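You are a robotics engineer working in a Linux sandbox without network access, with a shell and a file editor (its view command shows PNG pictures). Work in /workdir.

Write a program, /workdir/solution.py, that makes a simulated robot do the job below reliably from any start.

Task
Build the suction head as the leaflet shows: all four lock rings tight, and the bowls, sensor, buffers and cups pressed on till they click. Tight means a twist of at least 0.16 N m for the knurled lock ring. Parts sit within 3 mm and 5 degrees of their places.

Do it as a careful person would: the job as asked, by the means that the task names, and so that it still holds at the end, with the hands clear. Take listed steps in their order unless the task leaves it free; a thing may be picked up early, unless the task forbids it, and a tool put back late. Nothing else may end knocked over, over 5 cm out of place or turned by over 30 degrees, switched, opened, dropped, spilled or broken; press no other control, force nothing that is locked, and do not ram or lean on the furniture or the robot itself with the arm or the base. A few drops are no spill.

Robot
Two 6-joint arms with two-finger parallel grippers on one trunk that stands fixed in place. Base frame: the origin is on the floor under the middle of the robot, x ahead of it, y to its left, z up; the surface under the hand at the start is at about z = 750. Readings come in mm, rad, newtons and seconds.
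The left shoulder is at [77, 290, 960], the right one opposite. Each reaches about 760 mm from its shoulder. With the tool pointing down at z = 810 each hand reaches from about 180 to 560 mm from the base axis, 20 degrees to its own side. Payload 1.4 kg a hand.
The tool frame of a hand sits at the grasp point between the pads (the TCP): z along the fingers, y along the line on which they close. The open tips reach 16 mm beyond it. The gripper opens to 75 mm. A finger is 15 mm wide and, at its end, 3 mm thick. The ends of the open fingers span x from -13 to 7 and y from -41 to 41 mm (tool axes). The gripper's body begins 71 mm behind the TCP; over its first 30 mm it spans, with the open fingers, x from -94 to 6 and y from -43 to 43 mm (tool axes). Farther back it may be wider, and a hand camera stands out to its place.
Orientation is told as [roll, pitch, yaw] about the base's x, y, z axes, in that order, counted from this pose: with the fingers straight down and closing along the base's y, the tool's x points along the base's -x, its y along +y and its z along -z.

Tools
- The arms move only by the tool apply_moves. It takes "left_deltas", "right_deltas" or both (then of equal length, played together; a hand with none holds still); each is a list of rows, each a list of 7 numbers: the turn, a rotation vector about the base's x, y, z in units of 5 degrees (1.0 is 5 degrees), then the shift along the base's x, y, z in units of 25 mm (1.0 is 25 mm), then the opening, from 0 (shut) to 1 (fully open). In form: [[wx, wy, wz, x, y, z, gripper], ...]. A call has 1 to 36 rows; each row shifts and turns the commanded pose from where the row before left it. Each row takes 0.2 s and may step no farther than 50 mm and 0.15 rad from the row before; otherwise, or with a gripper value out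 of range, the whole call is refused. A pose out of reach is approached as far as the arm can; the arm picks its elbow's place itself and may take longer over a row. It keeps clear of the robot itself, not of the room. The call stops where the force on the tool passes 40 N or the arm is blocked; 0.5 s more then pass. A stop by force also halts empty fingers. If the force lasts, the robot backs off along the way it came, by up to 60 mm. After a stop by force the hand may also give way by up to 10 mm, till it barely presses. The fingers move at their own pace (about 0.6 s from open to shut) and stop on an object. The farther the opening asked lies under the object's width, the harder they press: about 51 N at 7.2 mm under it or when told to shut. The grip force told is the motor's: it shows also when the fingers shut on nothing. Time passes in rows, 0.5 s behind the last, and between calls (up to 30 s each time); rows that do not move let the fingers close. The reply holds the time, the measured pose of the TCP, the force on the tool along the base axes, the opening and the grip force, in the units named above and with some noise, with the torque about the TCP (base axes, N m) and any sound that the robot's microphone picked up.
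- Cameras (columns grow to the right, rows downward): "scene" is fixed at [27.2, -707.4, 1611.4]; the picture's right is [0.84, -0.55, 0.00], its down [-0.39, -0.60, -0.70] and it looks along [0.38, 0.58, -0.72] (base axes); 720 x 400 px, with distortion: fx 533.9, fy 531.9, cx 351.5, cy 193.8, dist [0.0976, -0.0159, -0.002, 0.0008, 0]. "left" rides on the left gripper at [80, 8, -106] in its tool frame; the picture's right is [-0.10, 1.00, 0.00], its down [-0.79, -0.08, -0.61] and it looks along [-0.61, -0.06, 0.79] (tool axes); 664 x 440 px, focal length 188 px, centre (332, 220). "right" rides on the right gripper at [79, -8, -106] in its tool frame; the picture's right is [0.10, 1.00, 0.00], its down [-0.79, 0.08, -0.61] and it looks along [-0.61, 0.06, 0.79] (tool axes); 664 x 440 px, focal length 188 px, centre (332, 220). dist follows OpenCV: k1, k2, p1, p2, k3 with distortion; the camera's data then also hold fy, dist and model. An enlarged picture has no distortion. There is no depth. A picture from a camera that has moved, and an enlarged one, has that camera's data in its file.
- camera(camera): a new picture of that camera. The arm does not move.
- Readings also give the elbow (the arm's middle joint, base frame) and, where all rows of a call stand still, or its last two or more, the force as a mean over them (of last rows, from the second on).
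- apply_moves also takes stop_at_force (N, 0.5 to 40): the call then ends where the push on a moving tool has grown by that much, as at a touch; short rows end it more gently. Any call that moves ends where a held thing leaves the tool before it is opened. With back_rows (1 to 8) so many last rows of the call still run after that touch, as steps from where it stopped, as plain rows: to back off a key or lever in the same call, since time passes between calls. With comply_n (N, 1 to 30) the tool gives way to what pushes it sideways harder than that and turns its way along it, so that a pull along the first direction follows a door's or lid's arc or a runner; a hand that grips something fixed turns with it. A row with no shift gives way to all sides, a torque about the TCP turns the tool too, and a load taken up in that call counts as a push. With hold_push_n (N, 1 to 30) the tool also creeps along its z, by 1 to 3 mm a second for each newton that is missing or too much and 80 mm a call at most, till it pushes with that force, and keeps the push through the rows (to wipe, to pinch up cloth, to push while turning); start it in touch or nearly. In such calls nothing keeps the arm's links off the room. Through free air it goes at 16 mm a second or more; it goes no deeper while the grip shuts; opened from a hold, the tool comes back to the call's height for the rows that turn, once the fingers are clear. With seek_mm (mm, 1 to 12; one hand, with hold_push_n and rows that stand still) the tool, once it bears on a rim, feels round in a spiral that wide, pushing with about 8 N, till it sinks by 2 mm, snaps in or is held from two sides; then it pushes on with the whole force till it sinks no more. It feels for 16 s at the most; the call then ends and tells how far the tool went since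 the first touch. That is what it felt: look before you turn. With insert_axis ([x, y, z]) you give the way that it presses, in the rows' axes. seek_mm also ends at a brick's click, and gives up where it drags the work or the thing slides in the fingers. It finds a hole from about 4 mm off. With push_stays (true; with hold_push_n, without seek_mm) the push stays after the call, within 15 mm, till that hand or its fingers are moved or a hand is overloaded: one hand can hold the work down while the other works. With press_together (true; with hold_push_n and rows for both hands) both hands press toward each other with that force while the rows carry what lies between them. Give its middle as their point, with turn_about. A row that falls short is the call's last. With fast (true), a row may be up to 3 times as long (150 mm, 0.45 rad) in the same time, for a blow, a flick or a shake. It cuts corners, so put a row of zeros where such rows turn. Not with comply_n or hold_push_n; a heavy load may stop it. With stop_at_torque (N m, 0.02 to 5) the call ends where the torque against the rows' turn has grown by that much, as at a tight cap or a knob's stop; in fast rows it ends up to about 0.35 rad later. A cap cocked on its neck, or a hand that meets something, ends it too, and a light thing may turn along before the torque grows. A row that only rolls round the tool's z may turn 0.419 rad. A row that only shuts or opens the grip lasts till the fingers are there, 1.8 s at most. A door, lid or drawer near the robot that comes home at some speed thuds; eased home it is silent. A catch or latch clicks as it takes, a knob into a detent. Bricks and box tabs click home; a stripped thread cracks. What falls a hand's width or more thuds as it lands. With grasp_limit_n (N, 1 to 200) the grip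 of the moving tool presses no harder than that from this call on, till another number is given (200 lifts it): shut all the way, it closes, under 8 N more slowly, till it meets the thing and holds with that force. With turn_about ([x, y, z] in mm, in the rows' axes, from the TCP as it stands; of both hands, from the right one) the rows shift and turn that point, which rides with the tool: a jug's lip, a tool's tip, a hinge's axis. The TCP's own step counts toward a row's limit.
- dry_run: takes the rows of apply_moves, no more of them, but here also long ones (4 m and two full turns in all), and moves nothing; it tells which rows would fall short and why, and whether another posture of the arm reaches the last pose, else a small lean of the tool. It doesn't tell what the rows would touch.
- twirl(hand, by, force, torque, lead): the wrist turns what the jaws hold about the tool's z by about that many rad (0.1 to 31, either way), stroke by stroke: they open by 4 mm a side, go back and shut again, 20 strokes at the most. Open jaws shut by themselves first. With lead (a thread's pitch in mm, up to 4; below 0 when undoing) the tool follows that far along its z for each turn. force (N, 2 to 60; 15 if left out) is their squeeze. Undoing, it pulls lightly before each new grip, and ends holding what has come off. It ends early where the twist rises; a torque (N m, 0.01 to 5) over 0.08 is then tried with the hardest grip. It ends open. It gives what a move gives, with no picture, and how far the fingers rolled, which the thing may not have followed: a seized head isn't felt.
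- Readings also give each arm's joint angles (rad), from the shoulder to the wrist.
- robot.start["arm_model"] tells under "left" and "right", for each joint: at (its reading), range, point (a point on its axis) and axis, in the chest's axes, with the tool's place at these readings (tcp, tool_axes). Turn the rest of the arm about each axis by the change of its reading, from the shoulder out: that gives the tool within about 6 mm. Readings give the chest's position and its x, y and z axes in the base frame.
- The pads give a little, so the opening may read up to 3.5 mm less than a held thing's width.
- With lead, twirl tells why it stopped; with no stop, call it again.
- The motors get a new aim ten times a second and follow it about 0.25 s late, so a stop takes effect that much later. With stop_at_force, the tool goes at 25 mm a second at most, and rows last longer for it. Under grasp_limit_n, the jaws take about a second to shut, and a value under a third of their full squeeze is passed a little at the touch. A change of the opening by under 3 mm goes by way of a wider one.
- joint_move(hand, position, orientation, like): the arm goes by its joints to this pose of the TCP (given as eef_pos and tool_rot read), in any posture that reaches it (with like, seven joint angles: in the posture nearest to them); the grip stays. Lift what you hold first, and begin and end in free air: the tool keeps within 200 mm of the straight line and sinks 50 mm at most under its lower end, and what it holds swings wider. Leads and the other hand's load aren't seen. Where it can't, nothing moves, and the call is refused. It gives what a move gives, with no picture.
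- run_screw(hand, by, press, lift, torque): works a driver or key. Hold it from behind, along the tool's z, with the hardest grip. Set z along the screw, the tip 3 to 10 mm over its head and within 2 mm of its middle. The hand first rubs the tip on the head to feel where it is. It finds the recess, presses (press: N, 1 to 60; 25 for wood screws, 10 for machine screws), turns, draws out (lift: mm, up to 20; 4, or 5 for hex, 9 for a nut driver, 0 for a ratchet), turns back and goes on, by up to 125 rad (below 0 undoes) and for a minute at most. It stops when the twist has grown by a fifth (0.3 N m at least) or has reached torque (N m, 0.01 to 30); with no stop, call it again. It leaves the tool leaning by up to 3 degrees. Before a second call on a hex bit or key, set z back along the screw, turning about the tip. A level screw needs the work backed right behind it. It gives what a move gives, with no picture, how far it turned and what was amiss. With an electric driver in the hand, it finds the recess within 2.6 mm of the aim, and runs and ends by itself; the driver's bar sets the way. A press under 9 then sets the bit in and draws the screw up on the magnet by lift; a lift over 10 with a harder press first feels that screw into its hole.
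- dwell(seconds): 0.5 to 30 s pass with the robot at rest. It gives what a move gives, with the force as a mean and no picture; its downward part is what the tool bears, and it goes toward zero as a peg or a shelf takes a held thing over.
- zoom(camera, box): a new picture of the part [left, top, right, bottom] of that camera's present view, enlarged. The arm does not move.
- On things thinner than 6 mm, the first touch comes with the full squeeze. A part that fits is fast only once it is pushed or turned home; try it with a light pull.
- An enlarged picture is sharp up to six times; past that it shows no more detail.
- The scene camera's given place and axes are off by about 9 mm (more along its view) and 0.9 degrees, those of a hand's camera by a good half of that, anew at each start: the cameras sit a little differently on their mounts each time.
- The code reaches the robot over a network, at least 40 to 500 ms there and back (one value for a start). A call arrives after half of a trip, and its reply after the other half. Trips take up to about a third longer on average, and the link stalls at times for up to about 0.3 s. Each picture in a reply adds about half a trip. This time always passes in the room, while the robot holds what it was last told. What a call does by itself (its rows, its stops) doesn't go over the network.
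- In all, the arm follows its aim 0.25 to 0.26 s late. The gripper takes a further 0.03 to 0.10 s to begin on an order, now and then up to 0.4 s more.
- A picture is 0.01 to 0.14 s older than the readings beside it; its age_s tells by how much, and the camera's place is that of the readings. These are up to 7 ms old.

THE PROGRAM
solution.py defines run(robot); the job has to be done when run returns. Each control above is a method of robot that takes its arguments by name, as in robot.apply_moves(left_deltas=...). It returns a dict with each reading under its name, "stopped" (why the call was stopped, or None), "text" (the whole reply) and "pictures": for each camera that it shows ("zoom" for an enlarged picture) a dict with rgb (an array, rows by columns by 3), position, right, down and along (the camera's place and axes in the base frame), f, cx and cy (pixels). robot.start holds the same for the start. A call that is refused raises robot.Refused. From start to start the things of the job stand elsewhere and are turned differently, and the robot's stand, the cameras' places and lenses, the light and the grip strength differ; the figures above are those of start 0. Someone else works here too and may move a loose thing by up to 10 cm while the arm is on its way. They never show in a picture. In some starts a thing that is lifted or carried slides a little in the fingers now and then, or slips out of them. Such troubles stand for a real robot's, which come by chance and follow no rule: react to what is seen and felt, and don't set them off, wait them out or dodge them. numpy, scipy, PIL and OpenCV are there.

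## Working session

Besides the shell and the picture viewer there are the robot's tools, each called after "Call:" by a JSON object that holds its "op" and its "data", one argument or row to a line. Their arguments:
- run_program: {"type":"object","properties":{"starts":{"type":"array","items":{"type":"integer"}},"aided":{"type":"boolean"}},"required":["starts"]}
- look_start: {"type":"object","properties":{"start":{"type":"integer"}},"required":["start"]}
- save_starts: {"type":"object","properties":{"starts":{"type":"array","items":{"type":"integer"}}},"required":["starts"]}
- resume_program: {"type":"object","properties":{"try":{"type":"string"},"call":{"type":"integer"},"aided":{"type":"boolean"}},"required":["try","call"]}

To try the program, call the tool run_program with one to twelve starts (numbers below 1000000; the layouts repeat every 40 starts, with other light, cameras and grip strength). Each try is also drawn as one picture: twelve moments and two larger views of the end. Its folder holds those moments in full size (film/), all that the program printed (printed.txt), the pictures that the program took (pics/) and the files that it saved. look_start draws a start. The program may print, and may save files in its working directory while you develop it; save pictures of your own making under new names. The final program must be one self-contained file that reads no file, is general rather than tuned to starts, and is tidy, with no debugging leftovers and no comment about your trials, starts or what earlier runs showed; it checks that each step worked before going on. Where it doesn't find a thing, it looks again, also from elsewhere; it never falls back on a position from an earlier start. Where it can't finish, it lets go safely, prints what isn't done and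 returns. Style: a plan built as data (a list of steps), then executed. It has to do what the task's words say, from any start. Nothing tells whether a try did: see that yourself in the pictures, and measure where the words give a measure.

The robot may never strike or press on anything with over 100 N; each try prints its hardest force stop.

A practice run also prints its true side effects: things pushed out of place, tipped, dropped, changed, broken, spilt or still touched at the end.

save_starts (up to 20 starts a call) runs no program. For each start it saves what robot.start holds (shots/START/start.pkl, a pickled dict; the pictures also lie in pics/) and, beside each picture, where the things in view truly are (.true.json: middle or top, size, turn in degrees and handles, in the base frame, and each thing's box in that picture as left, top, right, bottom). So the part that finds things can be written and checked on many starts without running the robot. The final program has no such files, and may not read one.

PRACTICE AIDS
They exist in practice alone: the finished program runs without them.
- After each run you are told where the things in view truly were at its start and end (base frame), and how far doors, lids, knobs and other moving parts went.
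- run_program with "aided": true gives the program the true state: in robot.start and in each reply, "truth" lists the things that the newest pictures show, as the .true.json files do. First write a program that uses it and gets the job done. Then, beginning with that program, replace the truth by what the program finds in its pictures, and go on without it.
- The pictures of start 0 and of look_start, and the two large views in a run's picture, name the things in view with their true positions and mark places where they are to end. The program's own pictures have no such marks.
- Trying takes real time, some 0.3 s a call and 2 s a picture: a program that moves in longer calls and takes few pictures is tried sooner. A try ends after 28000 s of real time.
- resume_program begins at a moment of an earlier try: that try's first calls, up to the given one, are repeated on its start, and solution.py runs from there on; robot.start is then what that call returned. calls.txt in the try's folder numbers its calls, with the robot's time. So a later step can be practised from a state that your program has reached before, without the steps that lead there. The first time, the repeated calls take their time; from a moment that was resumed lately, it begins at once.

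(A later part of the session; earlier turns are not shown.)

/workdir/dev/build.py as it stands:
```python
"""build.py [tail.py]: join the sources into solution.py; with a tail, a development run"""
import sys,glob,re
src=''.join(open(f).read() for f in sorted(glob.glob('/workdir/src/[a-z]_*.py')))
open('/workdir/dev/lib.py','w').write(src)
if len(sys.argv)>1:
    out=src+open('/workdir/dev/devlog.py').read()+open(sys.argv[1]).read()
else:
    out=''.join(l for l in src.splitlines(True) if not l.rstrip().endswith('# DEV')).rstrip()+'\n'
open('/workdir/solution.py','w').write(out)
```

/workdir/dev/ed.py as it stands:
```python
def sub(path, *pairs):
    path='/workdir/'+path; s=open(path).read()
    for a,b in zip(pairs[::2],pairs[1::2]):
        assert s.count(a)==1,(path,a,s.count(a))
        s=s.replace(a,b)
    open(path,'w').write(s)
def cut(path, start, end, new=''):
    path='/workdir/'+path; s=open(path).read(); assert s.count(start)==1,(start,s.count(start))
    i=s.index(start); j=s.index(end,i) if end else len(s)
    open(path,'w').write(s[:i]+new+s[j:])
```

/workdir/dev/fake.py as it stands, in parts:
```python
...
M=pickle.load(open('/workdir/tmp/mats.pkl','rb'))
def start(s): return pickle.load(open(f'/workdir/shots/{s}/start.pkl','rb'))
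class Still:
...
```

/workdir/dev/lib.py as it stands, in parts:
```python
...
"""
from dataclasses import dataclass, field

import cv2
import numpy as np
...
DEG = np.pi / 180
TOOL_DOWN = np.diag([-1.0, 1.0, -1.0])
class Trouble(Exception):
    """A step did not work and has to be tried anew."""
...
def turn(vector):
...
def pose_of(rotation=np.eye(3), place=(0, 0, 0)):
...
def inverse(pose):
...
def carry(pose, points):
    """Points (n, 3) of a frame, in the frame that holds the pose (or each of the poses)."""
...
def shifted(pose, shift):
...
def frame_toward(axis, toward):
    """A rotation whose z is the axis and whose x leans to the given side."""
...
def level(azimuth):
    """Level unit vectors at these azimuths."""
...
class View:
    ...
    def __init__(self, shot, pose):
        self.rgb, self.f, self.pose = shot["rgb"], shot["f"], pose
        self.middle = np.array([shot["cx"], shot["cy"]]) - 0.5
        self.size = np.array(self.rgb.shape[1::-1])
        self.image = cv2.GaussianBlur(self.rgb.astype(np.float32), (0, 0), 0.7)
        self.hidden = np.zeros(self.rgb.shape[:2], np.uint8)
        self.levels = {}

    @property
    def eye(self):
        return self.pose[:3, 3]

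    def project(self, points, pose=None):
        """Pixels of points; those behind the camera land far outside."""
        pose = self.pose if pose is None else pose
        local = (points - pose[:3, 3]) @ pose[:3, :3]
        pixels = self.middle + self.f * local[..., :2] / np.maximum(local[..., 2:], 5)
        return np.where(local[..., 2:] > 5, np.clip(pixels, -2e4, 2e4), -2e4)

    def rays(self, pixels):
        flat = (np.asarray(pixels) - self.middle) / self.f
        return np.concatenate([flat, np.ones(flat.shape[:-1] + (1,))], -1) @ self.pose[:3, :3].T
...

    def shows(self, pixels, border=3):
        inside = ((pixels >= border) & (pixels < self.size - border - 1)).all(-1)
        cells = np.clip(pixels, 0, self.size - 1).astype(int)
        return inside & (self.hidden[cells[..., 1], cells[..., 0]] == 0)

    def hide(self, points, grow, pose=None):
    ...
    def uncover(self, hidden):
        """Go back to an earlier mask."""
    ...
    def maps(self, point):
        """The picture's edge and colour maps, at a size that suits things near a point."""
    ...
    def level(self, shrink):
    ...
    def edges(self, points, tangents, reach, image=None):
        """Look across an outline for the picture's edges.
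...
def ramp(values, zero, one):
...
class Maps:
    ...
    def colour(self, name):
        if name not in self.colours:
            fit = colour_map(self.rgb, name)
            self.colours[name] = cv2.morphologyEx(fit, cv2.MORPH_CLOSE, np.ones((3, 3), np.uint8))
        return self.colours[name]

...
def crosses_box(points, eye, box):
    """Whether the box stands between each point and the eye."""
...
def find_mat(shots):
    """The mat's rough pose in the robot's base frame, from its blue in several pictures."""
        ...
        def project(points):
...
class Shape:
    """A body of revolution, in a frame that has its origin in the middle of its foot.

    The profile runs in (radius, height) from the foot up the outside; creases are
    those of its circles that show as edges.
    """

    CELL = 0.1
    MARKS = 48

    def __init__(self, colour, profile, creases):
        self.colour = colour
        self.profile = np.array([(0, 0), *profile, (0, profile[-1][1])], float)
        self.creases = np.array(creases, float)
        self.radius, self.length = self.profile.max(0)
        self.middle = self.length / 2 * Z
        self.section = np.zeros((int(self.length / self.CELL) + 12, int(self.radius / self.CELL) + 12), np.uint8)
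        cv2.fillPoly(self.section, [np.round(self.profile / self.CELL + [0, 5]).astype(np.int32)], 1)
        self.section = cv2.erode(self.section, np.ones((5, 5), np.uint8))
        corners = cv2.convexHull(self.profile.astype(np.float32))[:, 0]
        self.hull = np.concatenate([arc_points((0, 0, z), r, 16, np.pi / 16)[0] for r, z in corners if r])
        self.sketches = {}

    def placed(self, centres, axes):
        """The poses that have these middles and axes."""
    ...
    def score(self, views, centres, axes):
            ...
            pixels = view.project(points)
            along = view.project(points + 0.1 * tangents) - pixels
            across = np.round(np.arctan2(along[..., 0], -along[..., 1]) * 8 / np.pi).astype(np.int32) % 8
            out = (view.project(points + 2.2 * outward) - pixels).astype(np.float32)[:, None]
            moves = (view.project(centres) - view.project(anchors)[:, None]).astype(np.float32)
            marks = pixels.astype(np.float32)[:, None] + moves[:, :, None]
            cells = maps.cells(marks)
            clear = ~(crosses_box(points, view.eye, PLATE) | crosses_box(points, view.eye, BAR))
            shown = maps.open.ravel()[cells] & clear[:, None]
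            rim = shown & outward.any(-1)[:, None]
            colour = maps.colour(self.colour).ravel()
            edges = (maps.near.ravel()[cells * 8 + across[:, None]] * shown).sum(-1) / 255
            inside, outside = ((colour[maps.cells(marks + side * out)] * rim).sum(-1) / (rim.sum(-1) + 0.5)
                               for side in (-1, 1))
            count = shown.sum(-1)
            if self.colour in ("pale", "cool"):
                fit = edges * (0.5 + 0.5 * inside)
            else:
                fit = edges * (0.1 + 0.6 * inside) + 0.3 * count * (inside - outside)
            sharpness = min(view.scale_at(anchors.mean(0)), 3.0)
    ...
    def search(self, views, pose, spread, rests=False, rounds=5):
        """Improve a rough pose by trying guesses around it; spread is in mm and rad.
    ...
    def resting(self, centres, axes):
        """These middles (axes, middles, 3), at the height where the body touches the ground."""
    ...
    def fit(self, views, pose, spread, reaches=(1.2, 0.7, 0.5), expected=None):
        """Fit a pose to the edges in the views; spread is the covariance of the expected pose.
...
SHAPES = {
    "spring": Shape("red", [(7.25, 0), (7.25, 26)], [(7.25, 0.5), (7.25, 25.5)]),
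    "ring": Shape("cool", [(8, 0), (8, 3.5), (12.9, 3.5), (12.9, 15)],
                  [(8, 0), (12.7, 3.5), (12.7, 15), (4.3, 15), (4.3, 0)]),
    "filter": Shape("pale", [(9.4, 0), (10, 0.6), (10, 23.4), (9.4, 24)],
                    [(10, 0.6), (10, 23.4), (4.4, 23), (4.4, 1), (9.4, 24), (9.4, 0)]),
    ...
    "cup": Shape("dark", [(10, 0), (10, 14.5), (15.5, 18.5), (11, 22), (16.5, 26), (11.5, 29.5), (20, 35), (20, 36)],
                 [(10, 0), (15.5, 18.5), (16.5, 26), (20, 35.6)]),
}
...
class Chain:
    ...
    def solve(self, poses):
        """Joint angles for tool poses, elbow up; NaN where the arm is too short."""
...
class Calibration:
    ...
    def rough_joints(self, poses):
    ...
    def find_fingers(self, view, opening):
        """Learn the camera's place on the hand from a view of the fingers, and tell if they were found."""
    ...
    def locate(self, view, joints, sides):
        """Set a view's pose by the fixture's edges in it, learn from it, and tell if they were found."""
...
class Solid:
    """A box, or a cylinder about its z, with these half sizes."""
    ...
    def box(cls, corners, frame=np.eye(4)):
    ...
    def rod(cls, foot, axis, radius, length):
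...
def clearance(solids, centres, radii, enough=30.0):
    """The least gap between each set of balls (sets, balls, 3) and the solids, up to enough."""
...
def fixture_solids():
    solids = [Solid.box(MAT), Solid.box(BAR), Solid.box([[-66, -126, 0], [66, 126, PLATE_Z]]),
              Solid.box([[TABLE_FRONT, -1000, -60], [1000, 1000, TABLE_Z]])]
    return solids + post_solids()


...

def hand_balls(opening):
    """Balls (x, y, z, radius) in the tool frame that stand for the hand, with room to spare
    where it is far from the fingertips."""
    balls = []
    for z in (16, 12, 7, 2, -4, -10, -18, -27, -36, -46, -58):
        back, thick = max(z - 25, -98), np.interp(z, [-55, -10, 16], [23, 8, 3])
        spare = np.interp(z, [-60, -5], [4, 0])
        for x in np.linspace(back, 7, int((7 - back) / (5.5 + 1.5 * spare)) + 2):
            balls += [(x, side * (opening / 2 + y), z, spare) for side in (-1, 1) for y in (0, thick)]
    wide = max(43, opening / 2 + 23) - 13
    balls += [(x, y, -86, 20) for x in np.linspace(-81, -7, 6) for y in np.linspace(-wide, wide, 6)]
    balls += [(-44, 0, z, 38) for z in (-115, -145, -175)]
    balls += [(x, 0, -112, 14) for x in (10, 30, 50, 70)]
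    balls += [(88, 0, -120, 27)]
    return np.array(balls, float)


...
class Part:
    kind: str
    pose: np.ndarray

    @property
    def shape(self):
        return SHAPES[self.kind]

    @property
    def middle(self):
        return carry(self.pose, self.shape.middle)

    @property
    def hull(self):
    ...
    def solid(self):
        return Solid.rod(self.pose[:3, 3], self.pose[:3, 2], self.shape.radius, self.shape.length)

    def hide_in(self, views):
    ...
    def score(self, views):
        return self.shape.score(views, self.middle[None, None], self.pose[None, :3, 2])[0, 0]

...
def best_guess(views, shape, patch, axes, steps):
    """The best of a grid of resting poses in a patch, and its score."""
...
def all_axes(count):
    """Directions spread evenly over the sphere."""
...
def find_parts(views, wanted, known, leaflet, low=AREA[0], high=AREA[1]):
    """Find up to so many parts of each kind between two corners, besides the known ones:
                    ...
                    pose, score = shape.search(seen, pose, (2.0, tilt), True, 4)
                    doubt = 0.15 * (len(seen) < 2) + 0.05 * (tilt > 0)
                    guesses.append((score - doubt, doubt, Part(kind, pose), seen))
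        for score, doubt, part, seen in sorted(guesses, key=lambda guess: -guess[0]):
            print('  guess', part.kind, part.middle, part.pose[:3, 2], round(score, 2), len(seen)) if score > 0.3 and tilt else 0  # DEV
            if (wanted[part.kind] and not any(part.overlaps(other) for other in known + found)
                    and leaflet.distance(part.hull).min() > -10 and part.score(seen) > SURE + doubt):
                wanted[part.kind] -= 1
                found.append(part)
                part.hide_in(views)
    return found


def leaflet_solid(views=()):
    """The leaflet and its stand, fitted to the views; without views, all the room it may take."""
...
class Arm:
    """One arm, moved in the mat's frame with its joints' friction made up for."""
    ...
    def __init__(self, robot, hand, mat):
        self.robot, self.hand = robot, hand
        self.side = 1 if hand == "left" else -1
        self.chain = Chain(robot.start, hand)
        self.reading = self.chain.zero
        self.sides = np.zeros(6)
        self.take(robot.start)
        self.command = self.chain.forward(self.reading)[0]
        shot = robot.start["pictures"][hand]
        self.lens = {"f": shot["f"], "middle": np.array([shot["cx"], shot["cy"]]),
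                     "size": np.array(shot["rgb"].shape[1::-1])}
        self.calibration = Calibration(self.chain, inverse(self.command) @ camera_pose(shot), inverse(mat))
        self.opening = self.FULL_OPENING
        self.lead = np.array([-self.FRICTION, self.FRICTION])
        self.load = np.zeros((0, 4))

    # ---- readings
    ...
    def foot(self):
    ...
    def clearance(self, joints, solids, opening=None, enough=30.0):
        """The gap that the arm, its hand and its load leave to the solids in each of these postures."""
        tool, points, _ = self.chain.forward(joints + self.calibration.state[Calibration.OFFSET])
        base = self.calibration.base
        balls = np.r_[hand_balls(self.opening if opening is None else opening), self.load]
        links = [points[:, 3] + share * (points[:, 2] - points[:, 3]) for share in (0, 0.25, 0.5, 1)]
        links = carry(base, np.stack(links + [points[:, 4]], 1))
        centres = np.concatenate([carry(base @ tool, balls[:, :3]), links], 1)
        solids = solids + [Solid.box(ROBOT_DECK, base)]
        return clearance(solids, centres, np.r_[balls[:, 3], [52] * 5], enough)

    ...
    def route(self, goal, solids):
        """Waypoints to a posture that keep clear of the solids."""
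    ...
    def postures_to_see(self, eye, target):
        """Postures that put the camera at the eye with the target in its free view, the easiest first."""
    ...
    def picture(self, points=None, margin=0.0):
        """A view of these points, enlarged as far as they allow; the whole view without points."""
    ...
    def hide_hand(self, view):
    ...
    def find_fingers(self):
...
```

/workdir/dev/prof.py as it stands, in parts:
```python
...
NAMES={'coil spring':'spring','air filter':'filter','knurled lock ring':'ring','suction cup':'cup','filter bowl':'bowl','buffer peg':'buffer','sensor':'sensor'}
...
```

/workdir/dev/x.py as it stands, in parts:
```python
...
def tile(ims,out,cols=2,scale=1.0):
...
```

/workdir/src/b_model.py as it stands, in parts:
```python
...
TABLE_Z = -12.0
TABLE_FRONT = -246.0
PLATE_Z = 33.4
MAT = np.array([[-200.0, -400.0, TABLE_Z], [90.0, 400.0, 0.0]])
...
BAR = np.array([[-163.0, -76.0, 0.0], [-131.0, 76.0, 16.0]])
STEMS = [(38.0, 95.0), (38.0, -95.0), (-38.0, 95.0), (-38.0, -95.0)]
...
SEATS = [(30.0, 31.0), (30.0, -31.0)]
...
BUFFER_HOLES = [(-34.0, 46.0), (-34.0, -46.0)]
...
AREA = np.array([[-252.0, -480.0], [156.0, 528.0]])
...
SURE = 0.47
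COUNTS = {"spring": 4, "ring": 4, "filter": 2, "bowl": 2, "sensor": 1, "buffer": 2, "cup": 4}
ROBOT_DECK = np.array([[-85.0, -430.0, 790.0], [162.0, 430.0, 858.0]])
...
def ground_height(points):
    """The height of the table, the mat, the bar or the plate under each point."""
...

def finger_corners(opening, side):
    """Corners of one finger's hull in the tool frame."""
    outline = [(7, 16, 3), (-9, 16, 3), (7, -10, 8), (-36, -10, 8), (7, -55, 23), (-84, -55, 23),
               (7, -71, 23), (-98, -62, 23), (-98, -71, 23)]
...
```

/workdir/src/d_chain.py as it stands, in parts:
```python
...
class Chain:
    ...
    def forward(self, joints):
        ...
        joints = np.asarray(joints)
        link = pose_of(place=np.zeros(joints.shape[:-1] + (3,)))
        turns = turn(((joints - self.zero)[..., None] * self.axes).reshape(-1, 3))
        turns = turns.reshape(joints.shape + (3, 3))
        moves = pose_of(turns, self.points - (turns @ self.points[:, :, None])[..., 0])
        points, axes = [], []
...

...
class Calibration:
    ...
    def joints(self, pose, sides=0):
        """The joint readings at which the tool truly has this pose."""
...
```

```bash
cd /workdir/dev && python3 - <<'EOF'
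from ed import *
sub('src/e_search.py','''        shown = maps.open.ravel()[cells]
        total += np.sqrt(cv2.GaussianBlur(ridges, (0, 0), 9 * scale).ravel()[cells] * scale) * shown
        count += shown
    busy = total / (count + 0.3)''','''        ridges, shown = (cv2.GaussianBlur(image, (0, 0), 9 * scale).ravel()[cells] * view.within(view.project(points))
                         for image in (ridges, maps.open.astype(np.float32)))
        total += np.sqrt(ridges * scale * shown)
        count += shown
    busy = total / (count + 0.4)''',
'''    kind: str
    pose: np.ndarray
''','''    kind: str
    pose: np.ndarray
    plain: bool = False
    fitted: bool = False
''','''    @property
    def hull(self):''','''    @property
    def axis(self):
        return self.pose[:3, 2]

    @property
    def hull(self):''',
'''        return Solid.rod(self.pose[:3, 3], self.pose[:3, 2], self.shape.radius, self.shape.length)''',
'''        return Solid.rod(self.pose[:3, 3], self.axis, self.shape.radius, self.shape.length)''',
'self.pose[None, :3, 2])[0, 0]','self.axis[None])[0, 0]',
'''                found.append(part)
''','''                part.plain = score > 0.68 and not tilt and on_open_mat(part.middle)
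                found.append(part)
''')
sub('src/b_model.py','''def finger_corners(''','''def on_open_mat(point, margin=16):
    return not ground_height(point + margin * level(np.arange(8) * np.pi / 4)).any()


def finger_corners(''')
sub('src/c_view.py','''    def shows(self, pixels, border=3):
        inside = ((pixels >= border) & (pixels < self.size - border - 1)).all(-1)
        cells = np.clip(pixels, 0, self.size - 1).astype(int)
        return inside & (self.hidden[cells[..., 1], cells[..., 0]] == 0)
''','''    def within(self, pixels):
        return ((pixels >= 3) & (pixels < self.size - 4)).all(-1)

    def shows(self, pixels):
        cells = np.clip(pixels, 0, self.size - 1).astype(int)
        return self.within(pixels) & (self.hidden[cells[..., 1], cells[..., 0]] == 0)
''','''        self.image = cv2.GaussianBlur(self.rgb.astype(np.float32), (0, 0), 0.7)
''','','''    @property
    def eye(self):''','''    @cached_property
    def image(self):
        return cv2.GaussianBlur(self.rgb.astype(np.float32), (0, 0), 0.7)

    @property
    def eye(self):''','''            self.colours[name] = cv2.morphologyEx(fit, cv2.MORPH_CLOSE, np.ones((3, 3), np.uint8))''','''            self.colours[name] = cv2.morphologyEx(fit, cv2.MORPH_CLOSE, np.ones((3, 3), np.uint8)).astype(np.float16)''')
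sub('src/a_head.py','from dataclasses import dataclass, field\n','from dataclasses import dataclass\nfrom functools import cache, cached_property\n')
sub('src/f_arm.py','''        self.load = np.zeros((0, 4))
''','''        self.held = self.hold = None
''','''        balls = np.r_[hand_balls(self.opening if opening is None else opening), self.load]
''','''        balls = hand_balls(round(opening or max(self.opening, self.width)))
        if self.held and opening is None:
            balls = np.r_[balls, np.pad(carry(self.hold, self.held.shape.hull), ((0, 0), (0, 1)))]
''')
sub('src/e_room.py','def hand_balls(','@cache\ndef hand_balls(')
EOF
cat > ../src/g_bench.py <<'EOF'
# ---------------------------------------------------------------- the bench

class Bench:
    """Both arms, and what is known of the room."""

    STATIONS = [(x, y) for y, xs in ((75, (-160, 20)), (240, (20, -160)), (405, (-160, 20))) for x in xs]

    def __init__(self, robot):
        mat = find_mat(robot.start["pictures"].values())
        self.arms = [Arm(robot, hand, mat) for hand in ("left", "right")]
        self.leaflet = leaflet_solid()
        self.parts = []
        self.working = None

    def solids(self, without=None):
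        return fixture_solids() + [self.leaflet] + [part.solid for part in self.parts if part is not without]

    def airspace(self, arm):
        """What a travelling arm keeps clear of: also all the room that a loose part may stand in."""
        return self.solids(arm.held) + [Solid.box([[*AREA[0], TABLE_Z], [*AREA[1], 48]])]

    def park(self, arm):
        swing = turn(arm.side * 70 * DEG * Z)
        place = arm.chain.points[0] * [1, 1, 0] + swing @ [240, 0, 1000]
        arm.travel(arm.chain.solve(pose_of(swing @ TOOL_DOWN, place)), self.airspace(arm))

    def travel(self, arm, goal):
        """Move an arm through the air, with the other one out of its way."""
        if self.working is not arm:
            self.park(self.arms[arm is self.arms[0]])
            self.working = arm
        arm.travel(goal, self.airspace(arm))

    # ---- looking

    def look(self, arm, points=None, margin=0.0):
        """A picture whose pose is fitted to the fixture, if that shows in it."""
        view = arm.picture(points, margin)
        arm.hide_hand(view)
        view.bare = view.hidden.copy()
        if arm.held:
            arm.held.pose = arm.pose @ arm.hold
        for part in self.parts:
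            part.hide_in([view])
        view.located = arm.calibration.locate(view, arm.reading, arm.sides)
        view.uncover(view.bare)
        dev_view(arm, view)  # DEV
        return view

    def viewpoint(self, arm, target, distance, leans=(15, 25, 35, 45, 55, 65), swings=(0, 25, -25)):
        """A posture from which the arm's camera sees a target, and how far the sight leans; or None.
        The leans are from the vertical, the swings from the way to the arm's foot."""
        toward = np.arctan2(*(arm.foot - target)[1::-1])
        for lean in leans:
            for swing in swings:
                eye = target + distance * (np.cos(lean * DEG) * Z + np.sin(lean * DEG) * level(toward + swing * DEG))
                options = arm.postures_to_see(eye, target)[:6]
                if len(options) and not crosses_box(carry(inverse(arm.calibration.base), target),
                                                    carry(inverse(arm.calibration.base), eye), ROBOT_DECK):
                    options = options[arm.clearance(options, self.airspace(arm)) > 12]
                    if len(options):
                        return options[0], lean
        return None

    def aim(self, target, distances, arms=None, **ways):
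        """Point a camera at a target, the nearest arm's that can.  Gives that arm."""
        arms = sorted(arms or self.arms, key=lambda arm: np.linalg.norm(arm.foot - target) - 120 * (arm is self.working))
        for distance in distances:
            for arm in arms:
                found = self.viewpoint(arm, target, distance, **ways)
                if found:
                    self.travel(arm, found[0])
                    return arm
        raise Trouble("no camera can be pointed at a place")

    def overview(self, target, arms=None, **ways):
        """A whole and an enlarged view of the ground around a place."""
        arm = self.aim(target, (270, 350, 450), arms, **ways)
        whole = self.look(arm)
        across = whole.pose[:3, 0] * 200, whole.pose[:3, 1] * 125
        return whole, self.look(arm, [target + side * way for side in (-1, 1) for way in across])

    def survey(self):
        """Get to know the arms, the leaflet and the parts."""
        for arm in self.arms:
            arm.find_fingers()
            self.look(arm)
        views = [self.overview(np.array([x, y * arm.side, 0.0]), [arm]) for arm in self.arms for x, y in self.STATIONS]
        wholes, tiles = zip(*views)
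        self.leaflet = leaflet_solid(wholes)
        self.parts += find_parts(tiles, self.missing(), self.parts, self.leaflet)

    def missing(self):
        return {kind: count - sum(part.kind == kind for part in self.parts) for kind, count in COUNTS.items()}

    def unmask(self, part, views):
        """Hide in the views all that stands in front of a part, and nothing else."""
        for view in views:
            view.uncover(view.bare)
            depth = np.linalg.norm(part.middle - view.eye)
            for other in self.parts:
                if other is not part and np.linalg.norm(other.middle - view.eye) < depth:
                    other.hide_in([view])

    def measure(self, part, views, anyhow=False):
        """Refit a loose part to close views, with anyhow in whatever way it may lie.  Tells if it is there."""
        self.unmask(part, views)
        shape, stands = part.shape, anyhow or part.axis[2] > 0.999
        pose, score = shape.search(views, shape.placed(part.middle, Z) if stands else part.pose,
                                   (5.0, 0 if stands else 3 * DEG), stands)
        if anyhow:
            axes = np.array_split(all_axes(240), 8)
            rough = sorted((best_guess(views, shape, part.middle, band, 9) for band in axes), key=lambda guess: -guess[1])
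            guesses = [shape.search(views, guess, (1.8, 7 * DEG), True, 6) for guess, _ in rough[:3]]
            leaning, better = max(guesses, key=lambda guess: guess[1])
            print('  anyhow', round(score, 2), round(better, 2), leaning[:3, 2])  # DEV
            if better > score + 0.06 and (leaning[2, 2] < 0.98 or not on_open_mat(part.middle)):
                pose, score, stands = leaning, better, False
        tilt = 0.05 if anyhow and not stands else 0.02 * (not stands) + 1e-4
        pose, _, share = shape.fit(views, pose, np.diag([3, 3, 1, tilt, tilt, tilt]) ** 2)
        print('  measure', part.kind, round(score, 2), round(share, 2), pose[:3, 3], pose[:3, 2], 'moved', carry(pose, shape.middle) - part.middle)  # DEV
        dev_part(views, shape, pose, 'measure')  # DEV
        if score > SURE:
            part.pose = shape.placed(carry(pose, shape.middle), Z if stands else pose[:3, 2])
        return score > SURE

    def inspect(self, part):
        """Look at a loose part from two sides to see how it lies.  Tells if it is there."""
        views, arms = [], None
        for side in (1, -1):
            swings = side * np.array([50, 70, 30, 100, 130, 10])
            arm = self.aim(part.middle, (180, 240, 330), arms, leans=(35, 25, 45, 15, 55), swings=swings)
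            self.look(arm)
            views.append(self.look(arm, part.middle, 48))
            arms = [arm]
        part.plain = self.measure(part, views, anyhow=True)
        return part.plain


EOF
cat > ../src/h_grasp.py <<'EOF'
# ---------------------------------------------------------------- planning grips

GRIPS = {"spring": (14.5, (16, 13, 20)), "ring": (26, (10, 12)), "filter": (20, (14, 18)), "bowl": (33, (24, 18)),
         "sensor": (18, (42, 32, 50)), "buffer": (18, (36, 28, 44)), "cup": (40, (33, 35))}
PADS = np.array([(0, 0, 10), (3, 0, 13), (-3, 0, 13)])


def hold_at(tilt, height, pad=PADS[0]):
    """A part's pose in the tool frame when its axis crosses this point of the pads at this height,
    with the hand tilted from that axis toward its camera's side."""
    rotation = turn(-tilt * DEG * Y) @ TOOL_DOWN
    return inverse(pose_of(rotation, height * Z - rotation @ pad))


@cache
def holds_of(kind):
    """All the ways to hold a part, and what each of them costs."""
    ways = [(hold_at(tilt, height, pad), abs(tilt - 10) / 50 + 0.3 * rank + 0.8 * (order > 0))
            for tilt in range(-170, 181, 10)
            for rank, height in enumerate(GRIPS[kind][1]) for order, pad in enumerate(PADS)]
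    return tuple(np.array(column) for column in zip(*ways))


def posture_costs(arm, tools, rise, opening, solids):
    """What it costs the arm to have its tool at each of these poses and to lift it by rise."""
    costs = np.full(tools.shape[:-2], np.inf)
    low, high = (arm.calibration.rough_joints(shifted(tools, lift * Z)) for lift in (4, rise))
    ease = np.minimum(arm.ease(low), arm.ease(high))
    able = (ease > 0) & (tools[..., 2, 2] < -0.25)
    if able.any():
        near = [solid for solid in solids if solid.distance(tools[able][:1, :3, 3])[0] < 330]
        gaps = arm.clearance(low[able], near, opening, 14.0)
        free = gaps > 5.5
        gaps[free] = np.minimum(gaps[free], arm.clearance(high[able][free], [], opening, 14.0))
        costs[able] = np.where(gaps > 5.5, 2.5 * ramp(gaps, 12, 5.5) + 2 * ramp(ease[able], 0.35, 0)
                               + 0.2 * np.abs(low[able][:, 5]), np.inf)
    return costs


class Stop:
    """A pose at which a part may be taken or left, with each arm's best tool pose for each hold."""

    def __init__(self, bench, part, pose, rise=60, room=7):
        self.pose, self.opening = pose, GRIPS[part.kind][0] + 2 * room
        frames = frame_toward(pose[:3, 2], Z + 1e-3 * X) @ turn(np.arange(24)[:, None] * 15 * DEG * Z)
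        tools = pose_of(frames, pose[:3, 3]) @ inverse(holds_of(part.kind)[0])[:, None]
        costs = np.array([posture_costs(arm, tools, rise, self.opening, bench.solids(part)) for arm in bench.arms])
        self.costs, self.tools = costs.min(2), tools[np.arange(len(tools)), costs.argmin(2)]


@dataclass
class Move:
    """One carry of a part by one arm."""
    cost: float
    arm: Arm
    hold: np.ndarray
    start: Stop
    tool: np.ndarray
    end: Stop


def best_move(bench, kind, starts, end):
    holds, costs = holds_of(kind)
    totals = np.array([start.costs + end.costs + costs for start in starts])
    totals += np.array([[0.4 * (arm is not bench.working)] for arm in bench.arms])
    first, arm, hold = np.unravel_index(np.argmin(totals), totals.shape)
    return Move(totals.min(), bench.arms[arm], holds[hold], starts[first], starts[first].tools[arm, hold], end)


def free_spots(bench, part, toward):
    """Places on the open mat with room around them, those on the way to a point first."""
    spots = np.array([(x, y, 0) for x in range(-170, 61, 38) for y in range(-370, 371, 37)], float)
    room = clearance(bench.solids(part)[4:], (spots + 8 * Z)[:, None], [0], 60.0)
    spots = spots[(room > part.shape.radius + 20) & [on_open_mat(spot, part.shape.radius + 14) for spot in spots]]
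    detours = np.linalg.norm(spots - part.middle, axis=1) ** 2 + np.linalg.norm(spots - toward, axis=1) ** 2
    kept = []
    for spot in spots[np.argsort(detours)]:
        if all(np.linalg.norm(spot - other) > 60 for other in kept):
            kept.append(spot)
    return kept


def plan_move(bench, part, goal):
    """The next carry that brings a part toward the goal: there at once, or by way of
    a spot on the mat where it is stood up or, if it cannot be, laid down another way."""
    shape = part.shape
    poses = [part.pose]
    if part.kind in ("spring", "filter") and part.axis[2] < 0.9:
        poses.append(shape.placed(part.middle, -part.axis))
    starts = [Stop(bench, part, pose) for pose in poses]
    direct = best_move(bench, part.kind, starts, goal)
    if direct.cost < np.inf:
        return direct
    onward, routes = [(goal, 0)], []
    for spot in free_spots(bench, part, goal.pose[:3, 3]):
        stand = Stop(bench, part, pose_of(place=spot), room=5)
        rest, first = (best_move(bench, part.kind, *ends) for ends in (([stand], goal), (starts, stand)))
        onward.append((stand, rest.cost + 5))
        routes += [(first.cost + rest.cost, first)] * (first.cost + rest.cost < np.inf)
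        if len(routes) >= 4:
            break
    for spot in [] if routes else free_spots(bench, part, part.middle)[:8]:
        axes = np.cos(shape.lying) * Z + np.sin(shape.lying) * level(np.arange(8) * np.pi / 4)
        for centre, axis in zip(shape.resting(np.tile(spot, (8, 1, 1)), axes)[:, 0], axes):
            bed = Stop(bench, part, shape.placed(centre, axis), room=5)
            first = best_move(bench, part.kind, starts, bed)
            rest = min(best_move(bench, part.kind, [bed], stop).cost + further for stop, further in onward)
            routes += [(first.cost + rest, first)] * (first.cost + rest < np.inf)
        if len(routes) >= 4:
            break
    if not routes:
        raise Trouble(f"no way to grip the {part.kind}")
    return min(routes, key=lambda route: route[0])[1]


EOF
python3 - <<'EOF'
from ed import *
sub('src/c_xshape.py','''    def __init__(self, colour, profile, creases):
        self.colour = colour
''','''    def __init__(self, colour, profile, creases, lying=90):
        self.colour, self.lying = colour, lying * DEG
''','''(16.5, 26), (20, 35.6)]),''','''(16.5, 26), (20, 35.6)], 75),''','''    those of its circles that show as edges.''','''    those of its circles that show as edges; lying is its tilt when it has fallen over.''')
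sub('src/e_room.py','''    solids = [Solid.box(MAT), Solid.box(BAR), Solid.box([[-66, -126, 0], [66, 126, PLATE_Z]]),
              Solid.box([[TABLE_FRONT, -1000, -60], [1000, 1000, TABLE_Z]])]
''','''    solids = [Solid.box([[TABLE_FRONT, -1000, -60], [1000, 1000, TABLE_Z]]), Solid.box(MAT),
              Solid.box(BAR), Solid.box([[-66, -126, 0], [66, 126, PLATE_Z]])]
''')
sub('src/h_grasp.py','bench.solids(part)[4:]','bench.solids(part)[2:]')
sub('dev/build.py',"open('/workdir/dev/lib.py','w').write(src)","open('/workdir/dev/lib.py','w').write(src+'\\ndef dev_view(*a): pass\\ndef dev_part(*a): pass\\n')")
EOF
python3 build.py; cat > plant.py <<'EOF'
from fake import *
from prof import NAMES
import json,sys,time,io,contextlib
np.set_printoptions(precision=0,suppress=True,linewidth=200)
SITES={'spring':[(*s,PLATE_Z,80) for s in STEMS],'ring':[(*s,PLATE_Z+47,35) for s in STEMS],'cup':[(*s,PLATE_Z+52,30) for s in STEMS],'filter':[(*s,PLATE_Z+6,30) for s in SEATS],'bowl':[(*s,PLATE_Z,45) for s in SEATS],'buffer':[(*s,PLATE_Z-14,30) for s in BUFFER_HOLES]}
def bench(s):
    b=Bench(Still(s));g=np.random.default_rng(s)
    for a in b.arms: a.calibration.nominal_base=inverse(M[s])
    b.leaflet=Solid.box([[-8,-220,0],[150,220,310]],pose_of(turn(28*DEG*Y),[135,30,-12]))
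    for t in json.load(open(f'/workdir/shots/{s}/pics/000_scene.true.json'))['things']:
        k=NAMES[t['name']];c=carry(inverse(M[s]),t['centre']);S=SHAPES[k];ax=Z
        if t['tilt']>5:
            out=np.pi if c[0]<-190 else np.pi/2 if c[1]>380 else 0
            ax=np.cos(t['tilt']*DEG)*Z+np.sin(t['tilt']*DEG)*level(out+g.normal()*.2)
            if c[0]<-190: c[0]=min(c[0],-200-S.length/2-2)
        b.parts.append(Part(k,S.placed(S.resting(c[None,None],ax[None])[0,0],ax)))
    return b
def tilt(h): return round(np.degrees(np.arctan2(-h[0,2],-h[2,2])))
if __name__=='__main__':
  for s in map(int,sys.argv[1:]):
    b=bench(s);o=[];t=time.time();n={}
    for p in b.parts:
        i=n[p.kind]=n.get(p.kind,-1)+1;x,y,z,rise=SITES[p.kind][i];goal=Stop(b,p,pose_of(place=[x,y,z]),rise,4)
        try:
            m=plan_move(b,p,goal);o.append('%s%s:%s%d%s'%(p.kind[:2],'*'*(p.axis[2]<.99),m.arm.hand[0],tilt(m.hold),'' if m.end is goal else '>S' if m.end.pose[2,2]>.99 else '>L'))
        except Trouble: o.append(p.kind[:2]+'*'*(p.axis[2]<.99)+':NONE'+str(p.middle)+str(np.isfinite(goal.costs).any()))
    print(s,' '.join(o),'%.0fs'%(time.time()-t),flush=True)
EOF
sed -i "s/'\*'\*(p.axis\[2\]<.99)/'*'*int(p.axis[2]<.99)/g" plant.py; sed -i 's/\* (first.cost + rest.cost < np.inf)/if first.cost + rest.cost < np.inf else []/; s/\* (first.cost + rest < np.inf)/if first.cost + rest < np.inf else []/' ../src/h_grasp.py; python3 build.py; (python3 plant.py 0 1 2 3 4 5 6 7 8 9 > /tmp/p1 2>&1 & python3 plant.py 10 11 12 13 14 15 16 17 18 19 > /tmp/p2 2>&1; wait; cat /tmp/p1 /tmp/p2)
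```

```text
Traceback (most recent call last):
  File "/workdir/dev/plant.py", line 23, in <module>
    i=n[p.kind]=n.get(p.kind,-1)+1;x,y,z,rise=SITES[p.kind][i];goal=Stop(b,p,pose_of(place=[x,y,z]),rise,4)
                                                                    ~~~~^^^^^^^^^^^^^^^^^^^^^^^^^^^^^^^^^^^
  File "/workdir/dev/lib.py", line 1541, in __init__
    costs = np.array([posture_costs(arm, tools, rise, self.opening, bench.solids(part)) for arm in bench.arms])
                      ~~~~~~~~~~~~~^^^^^^^^^^^^^^^^^^^^^^^^^^^^^^^^^^^^^^^^^^^^^^^^^^^^
  File "/workdir/dev/lib.py", line 1521, in posture_costs
    low, high = (arm.calibration.rough_joints(shifted(tools, lift * Z)) for lift in (4, rise))
    ^^^^^^^^^
  File "/workdir/dev/lib.py", line 1521, in <genexpr>
    low, high = (arm.calibration.rough_joints(shifted(tools, lift * Z)) for lift in (4, rise))
                 ~~~~~~~~~~~~~~~~~~~~~~~~~~~~^^^^^^^^^^^^^^^^^^^^^^^^^^
  File "/workdir/dev/lib.py", line 831, in rough_joints
    return self.chain.solve(inverse(self.base) @ poses) - self.state[self.OFFSET]
           ~~~~~~~~~~~~~~~~^^^^^^^^^^^^^^^^^^^^^^^^^^^^
  File "/workdir/dev/lib.py", line 748, in solve
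    rest = turn(-swing[..., None] * Z) @ rotation
           ~~~~^^^^^^^^^^^^^^^^^^^^^^^
  File "/workdir/dev/lib.py", line 28, in turn
    return Rotation.from_rotvec(vector).as_matrix()
           ~~~~~~~~~~~~~~~~~~~~^^^^^^^^
  File "scipy/spatial/transform/_rotation.pyx", line 1280, in scipy.spatial.transform._rotation.Rotation.from_rotvec
ValueError: Expected `rot_vec` to have shape (3,) or (N, 3), got (324, 24, 3)
Traceback (most recent call last):
  File "/workdir/dev/plant.py", line 23, in <module>
    i=n[p.kind]=n.get(p.kind,-1)+1;x,y,z,rise=SITES[p.kind][i];goal=Stop(b,p,pose_of(place=[x,y,z]),rise,4)
                                                                    ~~~~^^^^^^^^^^^^^^^^^^^^^^^^^^^^^^^^^^^
  File "/workdir/dev/lib.py", line 1541, in __init__
    costs = np.array([posture_costs(arm, tools, rise, self.opening, bench.solids(part)) for arm in bench.arms])
                      ~~~~~~~~~~~~~^^^^^^^^^^^^^^^^^^^^^^^^^^^^^^^^^^^^^^^^^^^^^^^^^^^^
  File "/workdir/dev/lib.py", line 1521, in posture_costs
    low, high = (arm.calibration.rough_joints(shifted(tools, lift * Z)) for lift in (4, rise))
    ^^^^^^^^^
  File "/workdir/dev/lib.py", line 1521, in <genexpr>
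    low, high = (arm.calibration.rough_joints(shifted(tools, lift * Z)) for lift in (4, rise))
                 ~~~~~~~~~~~~~~~~~~~~~~~~~~~~^^^^^^^^^^^^^^^^^^^^^^^^^^
  File "/workdir/dev/lib.py", line 831, in rough_joints
    return self.chain.solve(inverse(self.base) @ poses) - self.state[self.OFFSET]
           ~~~~~~~~~~~~~~~~^^^^^^^^^^^^^^^^^^^^^^^^^^^^
  File "/workdir/dev/lib.py", line 748, in solve
    rest = turn(-swing[..., None] * Z) @ rotation
           ~~~~^^^^^^^^^^^^^^^^^^^^^^^
  File "/workdir/dev/lib.py", line 28, in turn
    return Rotation.from_rotvec(vector).as_matrix()
           ~~~~~~~~~~~~~~~~~~~~^^^^^^^^
  File "scipy/spatial/transform/_rotation.pyx", line 1280, in scipy.spatial.transform._rotation.Rotation.from_rotvec
ValueError: Expected `rot_vec` to have shape (3,) or (N, 3), got (324, 24, 3)
```

```bash
cd /workdir/dev && python3 - <<'EOF'
from ed import *
sub('src/a_head.py','''    return Rotation.from_rotvec(vector).as_matrix()
''','''    return Rotation.from_rotvec(np.reshape(vector, (-1, 3))).as_matrix().reshape(np.shape(vector) + (3,))
''')
sub('src/d_chain.py','''        turns = turn(((joints - self.zero)[..., None] * self.axes).reshape(-1, 3))
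        turns = turns.reshape(joints.shape + (3, 3))
''','''        turns = turn((joints - self.zero)[..., None] * self.axes)
''')
EOF
python3 build.py; export OMP_NUM_THREADS=1; (python3 plant.py 0 1 2 3 4 5 6 7 8 9 > /tmp/p1 2>&1 & python3 plant.py 10 11 12 13 14 15 16 17 18 19 > /tmp/p2 2>&1; wait; cat /tmp/p1 /tmp/p2 | tail -30)
```

```text
  File "/workdir/dev/lib.py", line 1540, in __init__
    costs = np.array([posture_costs(arm, tools, rise, self.opening, bench.solids(part)) for arm in bench.arms])
                      ~~~~~~~~~~~~~^^^^^^^^^^^^^^^^^^^^^^^^^^^^^^^^^^^^^^^^^^^^^^^^^^^^
  File "/workdir/dev/lib.py", line 1527, in posture_costs
    gaps[free] = np.minimum(gaps[free], arm.clearance(high[able][free], [], opening, 14.0))
                                        ~~~~~~~~~~~~~^^^^^^^^^^^^^^^^^^^^^^^^^^^^^^^^^^^^^
  File "/workdir/dev/lib.py", line 1187, in clearance
    return clearance(solids, centres, np.r_[balls[:, 3], [52] * 5], enough)
  File "/workdir/dev/lib.py", line 946, in clearance
    return gaps.reshape(len(centres), -1).min(1)
           ~~~~~~~~~~~~^^^^^^^^^^^^^^^^^^
ValueError: cannot reshape array of size 0 into shape (0,newaxis)
Traceback (most recent call last):
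  File "/workdir/dev/plant.py", line 25, in <module>
    m=plan_move(b,p,goal);o.append('%s%s:%s%d%s'%(p.kind[:2],'*'*int(p.axis[2]<.99),m.arm.hand[0],tilt(m.hold),'' if m.end is goal else '>S' if m.end.pose[2,2]>.99 else '>L'))
  File "/workdir/dev/lib.py", line 1583, in plan_move
    starts = [Stop(bench, part, pose) for pose in poses]
              ~~~~^^^^^^^^^^^^^^^^^^^
  File "/workdir/dev/lib.py", line 1540, in __init__
    costs = np.array([posture_costs(arm, tools, rise, self.opening, bench.solids(part)) for arm in bench.arms])
                      ~~~~~~~~~~~~~^^^^^^^^^^^^^^^^^^^^^^^^^^^^^^^^^^^^^^^^^^^^^^^^^^^^
  File "/workdir/dev/lib.py", line 1527, in posture_costs
    gaps[free] = np.minimum(gaps[free], arm.clearance(high[able][free], [], opening, 14.0))
                                        ~~~~~~~~~~~~~^^^^^^^^^^^^^^^^^^^^^^^^^^^^^^^^^^^^^
  File "/workdir/dev/lib.py", line 1187, in clearance
    return clearance(solids, centres, np.r_[balls[:, 3], [52] * 5], enough)
  File "/workdir/dev/lib.py", line 946, in clearance
    return gaps.reshape(len(centres), -1).min(1)
           ~~~~~~~~~~~~^^^^^^^^^^^^^^^^^^
ValueError: cannot reshape array of size 0 into shape (0,newaxis)
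```

```bash
cd /workdir/dev && sed -i 's/return gaps.reshape(len(centres), -1).min(1)/return gaps.reshape(centres.shape[:2]).min(1)/' ../src/e_room.py && python3 build.py; export OMP_NUM_THREADS=1; (python3 plant.py 0 1 2 3 4 5 6 7 8 9 > /tmp/p1 2>&1 & python3 plant.py 10 11 12 13 14 15 16 17 18 19 > /tmp/p2 2>&1; wait; cat /tmp/p1 /tmp/p2 | tail -30)
```

```text
0 sp:r40 sp:r50 sp:r30 sp:r30 fi:r30 fi:r30 ri:l50 cu:r40 ri:r40 cu:r30 ri:l40 cu:r30 ri:l50>S cu:r30 bo:r30 bu:r20 3s
1 sp:l40 sp:r40 sp:r20 sp:r20 fi:r10 fi:l40 ri:l20 cu:r30 ri:l0>S cu:r10 ri:l10 cu:r20 ri:r10 cu:r10 bo:r10 bu:r10 4s
2 sp:r20 sp:r20 sp:r10 sp:r20 fi:r10 fi:r10 ri*:r60 cu:r20 ri:r30 cu*:r-70 ri:r20 cu:r10 ri:r40 cu:r10 bo:r10 bu:r20 4s
3 sp:r20 sp:r30 sp:r20 sp:r30 fi:r10 fi:l50 ri:l40 cu*:r-60 ri:r10 cu:r10 ri:r10 cu:r10 ri:r10 cu:r20 bo:r10 bu:r20 3s
4 sp:l30 sp:r50 sp:l40 sp:l40 fi:r20 fi:r10 ri*:r50 cu:r30 ri:l50 cu:r20 ri:l20 cu:r20 ri:r30 cu:r20 bo:r20 bu:r10 3s
5 sp:l20 sp:l30 sp:l20 sp:r20 fi:l10 fi:l10 ri:l10 cu:l10 ri:l-20 cu:r10 ri:l10 cu:r20 ri:l20 cu:r10 bo:r20 bu:l10 3s
6 sp:r20 sp:r30 sp:l20 sp:l50 fi:r10 fi:r0 ri:r20 cu:r20 ri:r40 cu:r10 ri:l20 cu:r10 ri:r30 cu:r10 bo:r10 bu:r0 3s
7 sp:r10 sp:r40 sp:l50>S sp:r20 fi:r0 fi:r10 ri:r10 cu:r10 ri:r30 ri:r10 cu:r10 ri:r10 cu:r10 bo:r10 bu:r40 bo:r10 3s
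8 sp:r30 sp:r20 sp:l20 sp:r30 fi:l30 fi:r10 ri:r20 cu:r20 ri:r10 cu:r10 ri*:l40 cu:r10 ri:r20 cu:r10 bo:r10 bu:r20 3s
9 sp:r10 sp:l50 sp:r10 sp:r0 fi:r40 fi:r10 ri:r10 cu:r10 ri*:r-30 cu:r10 ri:l10 cu:r10 ri:l40 cu:r10 bo:r10 bu:r10 4s
10 sp:l20 sp:l40 sp*:l50 sp:l-30 fi:l20 fi:l30 ri:l20 cu:r30 ri:r10 cu:r20 ri*:l-20 cu:r20 ri*:r-50 cu:r10 bo:l20 bu:l10 3s
11 sp:l40 sp:r50 sp:l20 sp:l50 fi*:l-90>L fi:l50 ri:l40 cu:l40 ri:r50 cu:r30 ri:l30 cu*:l60 ri:l50 cu:r30 bo:r40 bu:r30 4s
12 sp:r30 sp:r20 sp:l20 sp:l30 fi:l20 fi:l30 ri:l20 cu:l20 ri:l40 cu:r20 ri*:l-90>L cu:r20 ri:l30 cu:r10 bo:r20 bu:r10 5s
13 sp:l30 sp:l50 sp:l20 sp:r40 fi:r20 fi*:l90>L ri:l30 cu:r40 ri:r20 cu:r20 ri:l20 cu:r20 ri:r40 cu:r10 bo:r20 bu:r10 5s
14 sp*:l60 sp:l50 sp:l20 sp:r20 fi:r40 fi:l50 ri:l40 cu*:l-70 ri:r40 cu:r30 ri:l20 cu:r40 ri:l10>S cu:r30 bo:l40 bu:l30 3s
15 sp:r20 sp:r-10 sp:l20 sp:l40 fi:l20 fi:r10 ri:l-20 cu:r20 ri:r40 cu:r10 ri:l10 cu:r10 ri:r10 cu:r10 bo:r10 bu:r0 4s
16 sp:l20 sp:r30 sp:l20 sp:l30 fi:r10 fi:r20 ri:l20 cu:l20 ri:r30 cu*:r-70 ri:l10 cu:l20 ri:l30 cu:r10 bo:r20 bu:l10 3s
17 sp:l40 sp:l40 sp*:l-90>L sp:r-20 fi:l20 fi:r30 ri:l20 cu:l20 ri*:r-90>L cu:r20 ri:l10 cu:r30 ri:l30 cu:r10 bo:r30 bu:r30 11s
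18 sp*:l90>L sp:r10 sp:r20 sp*:l-90>L fi:r10 fi:r30 ri:r40 cu*:r-70 ri:r20 cu:r10 ri:l20 cu:r20 ri:l50 cu:r20 bo:r10 bu:r30 11s
19 sp:l20 sp:r40 sp:r20 sp:l20 fi:l10 fi:r10 ri*:NONE[-210.  204.    1.]True cu:r20 ri:r0 cu:r10 ri:l10 cu:r20 ri:l30 cu*:r100>L bo:r10 bu:r10 10s
```

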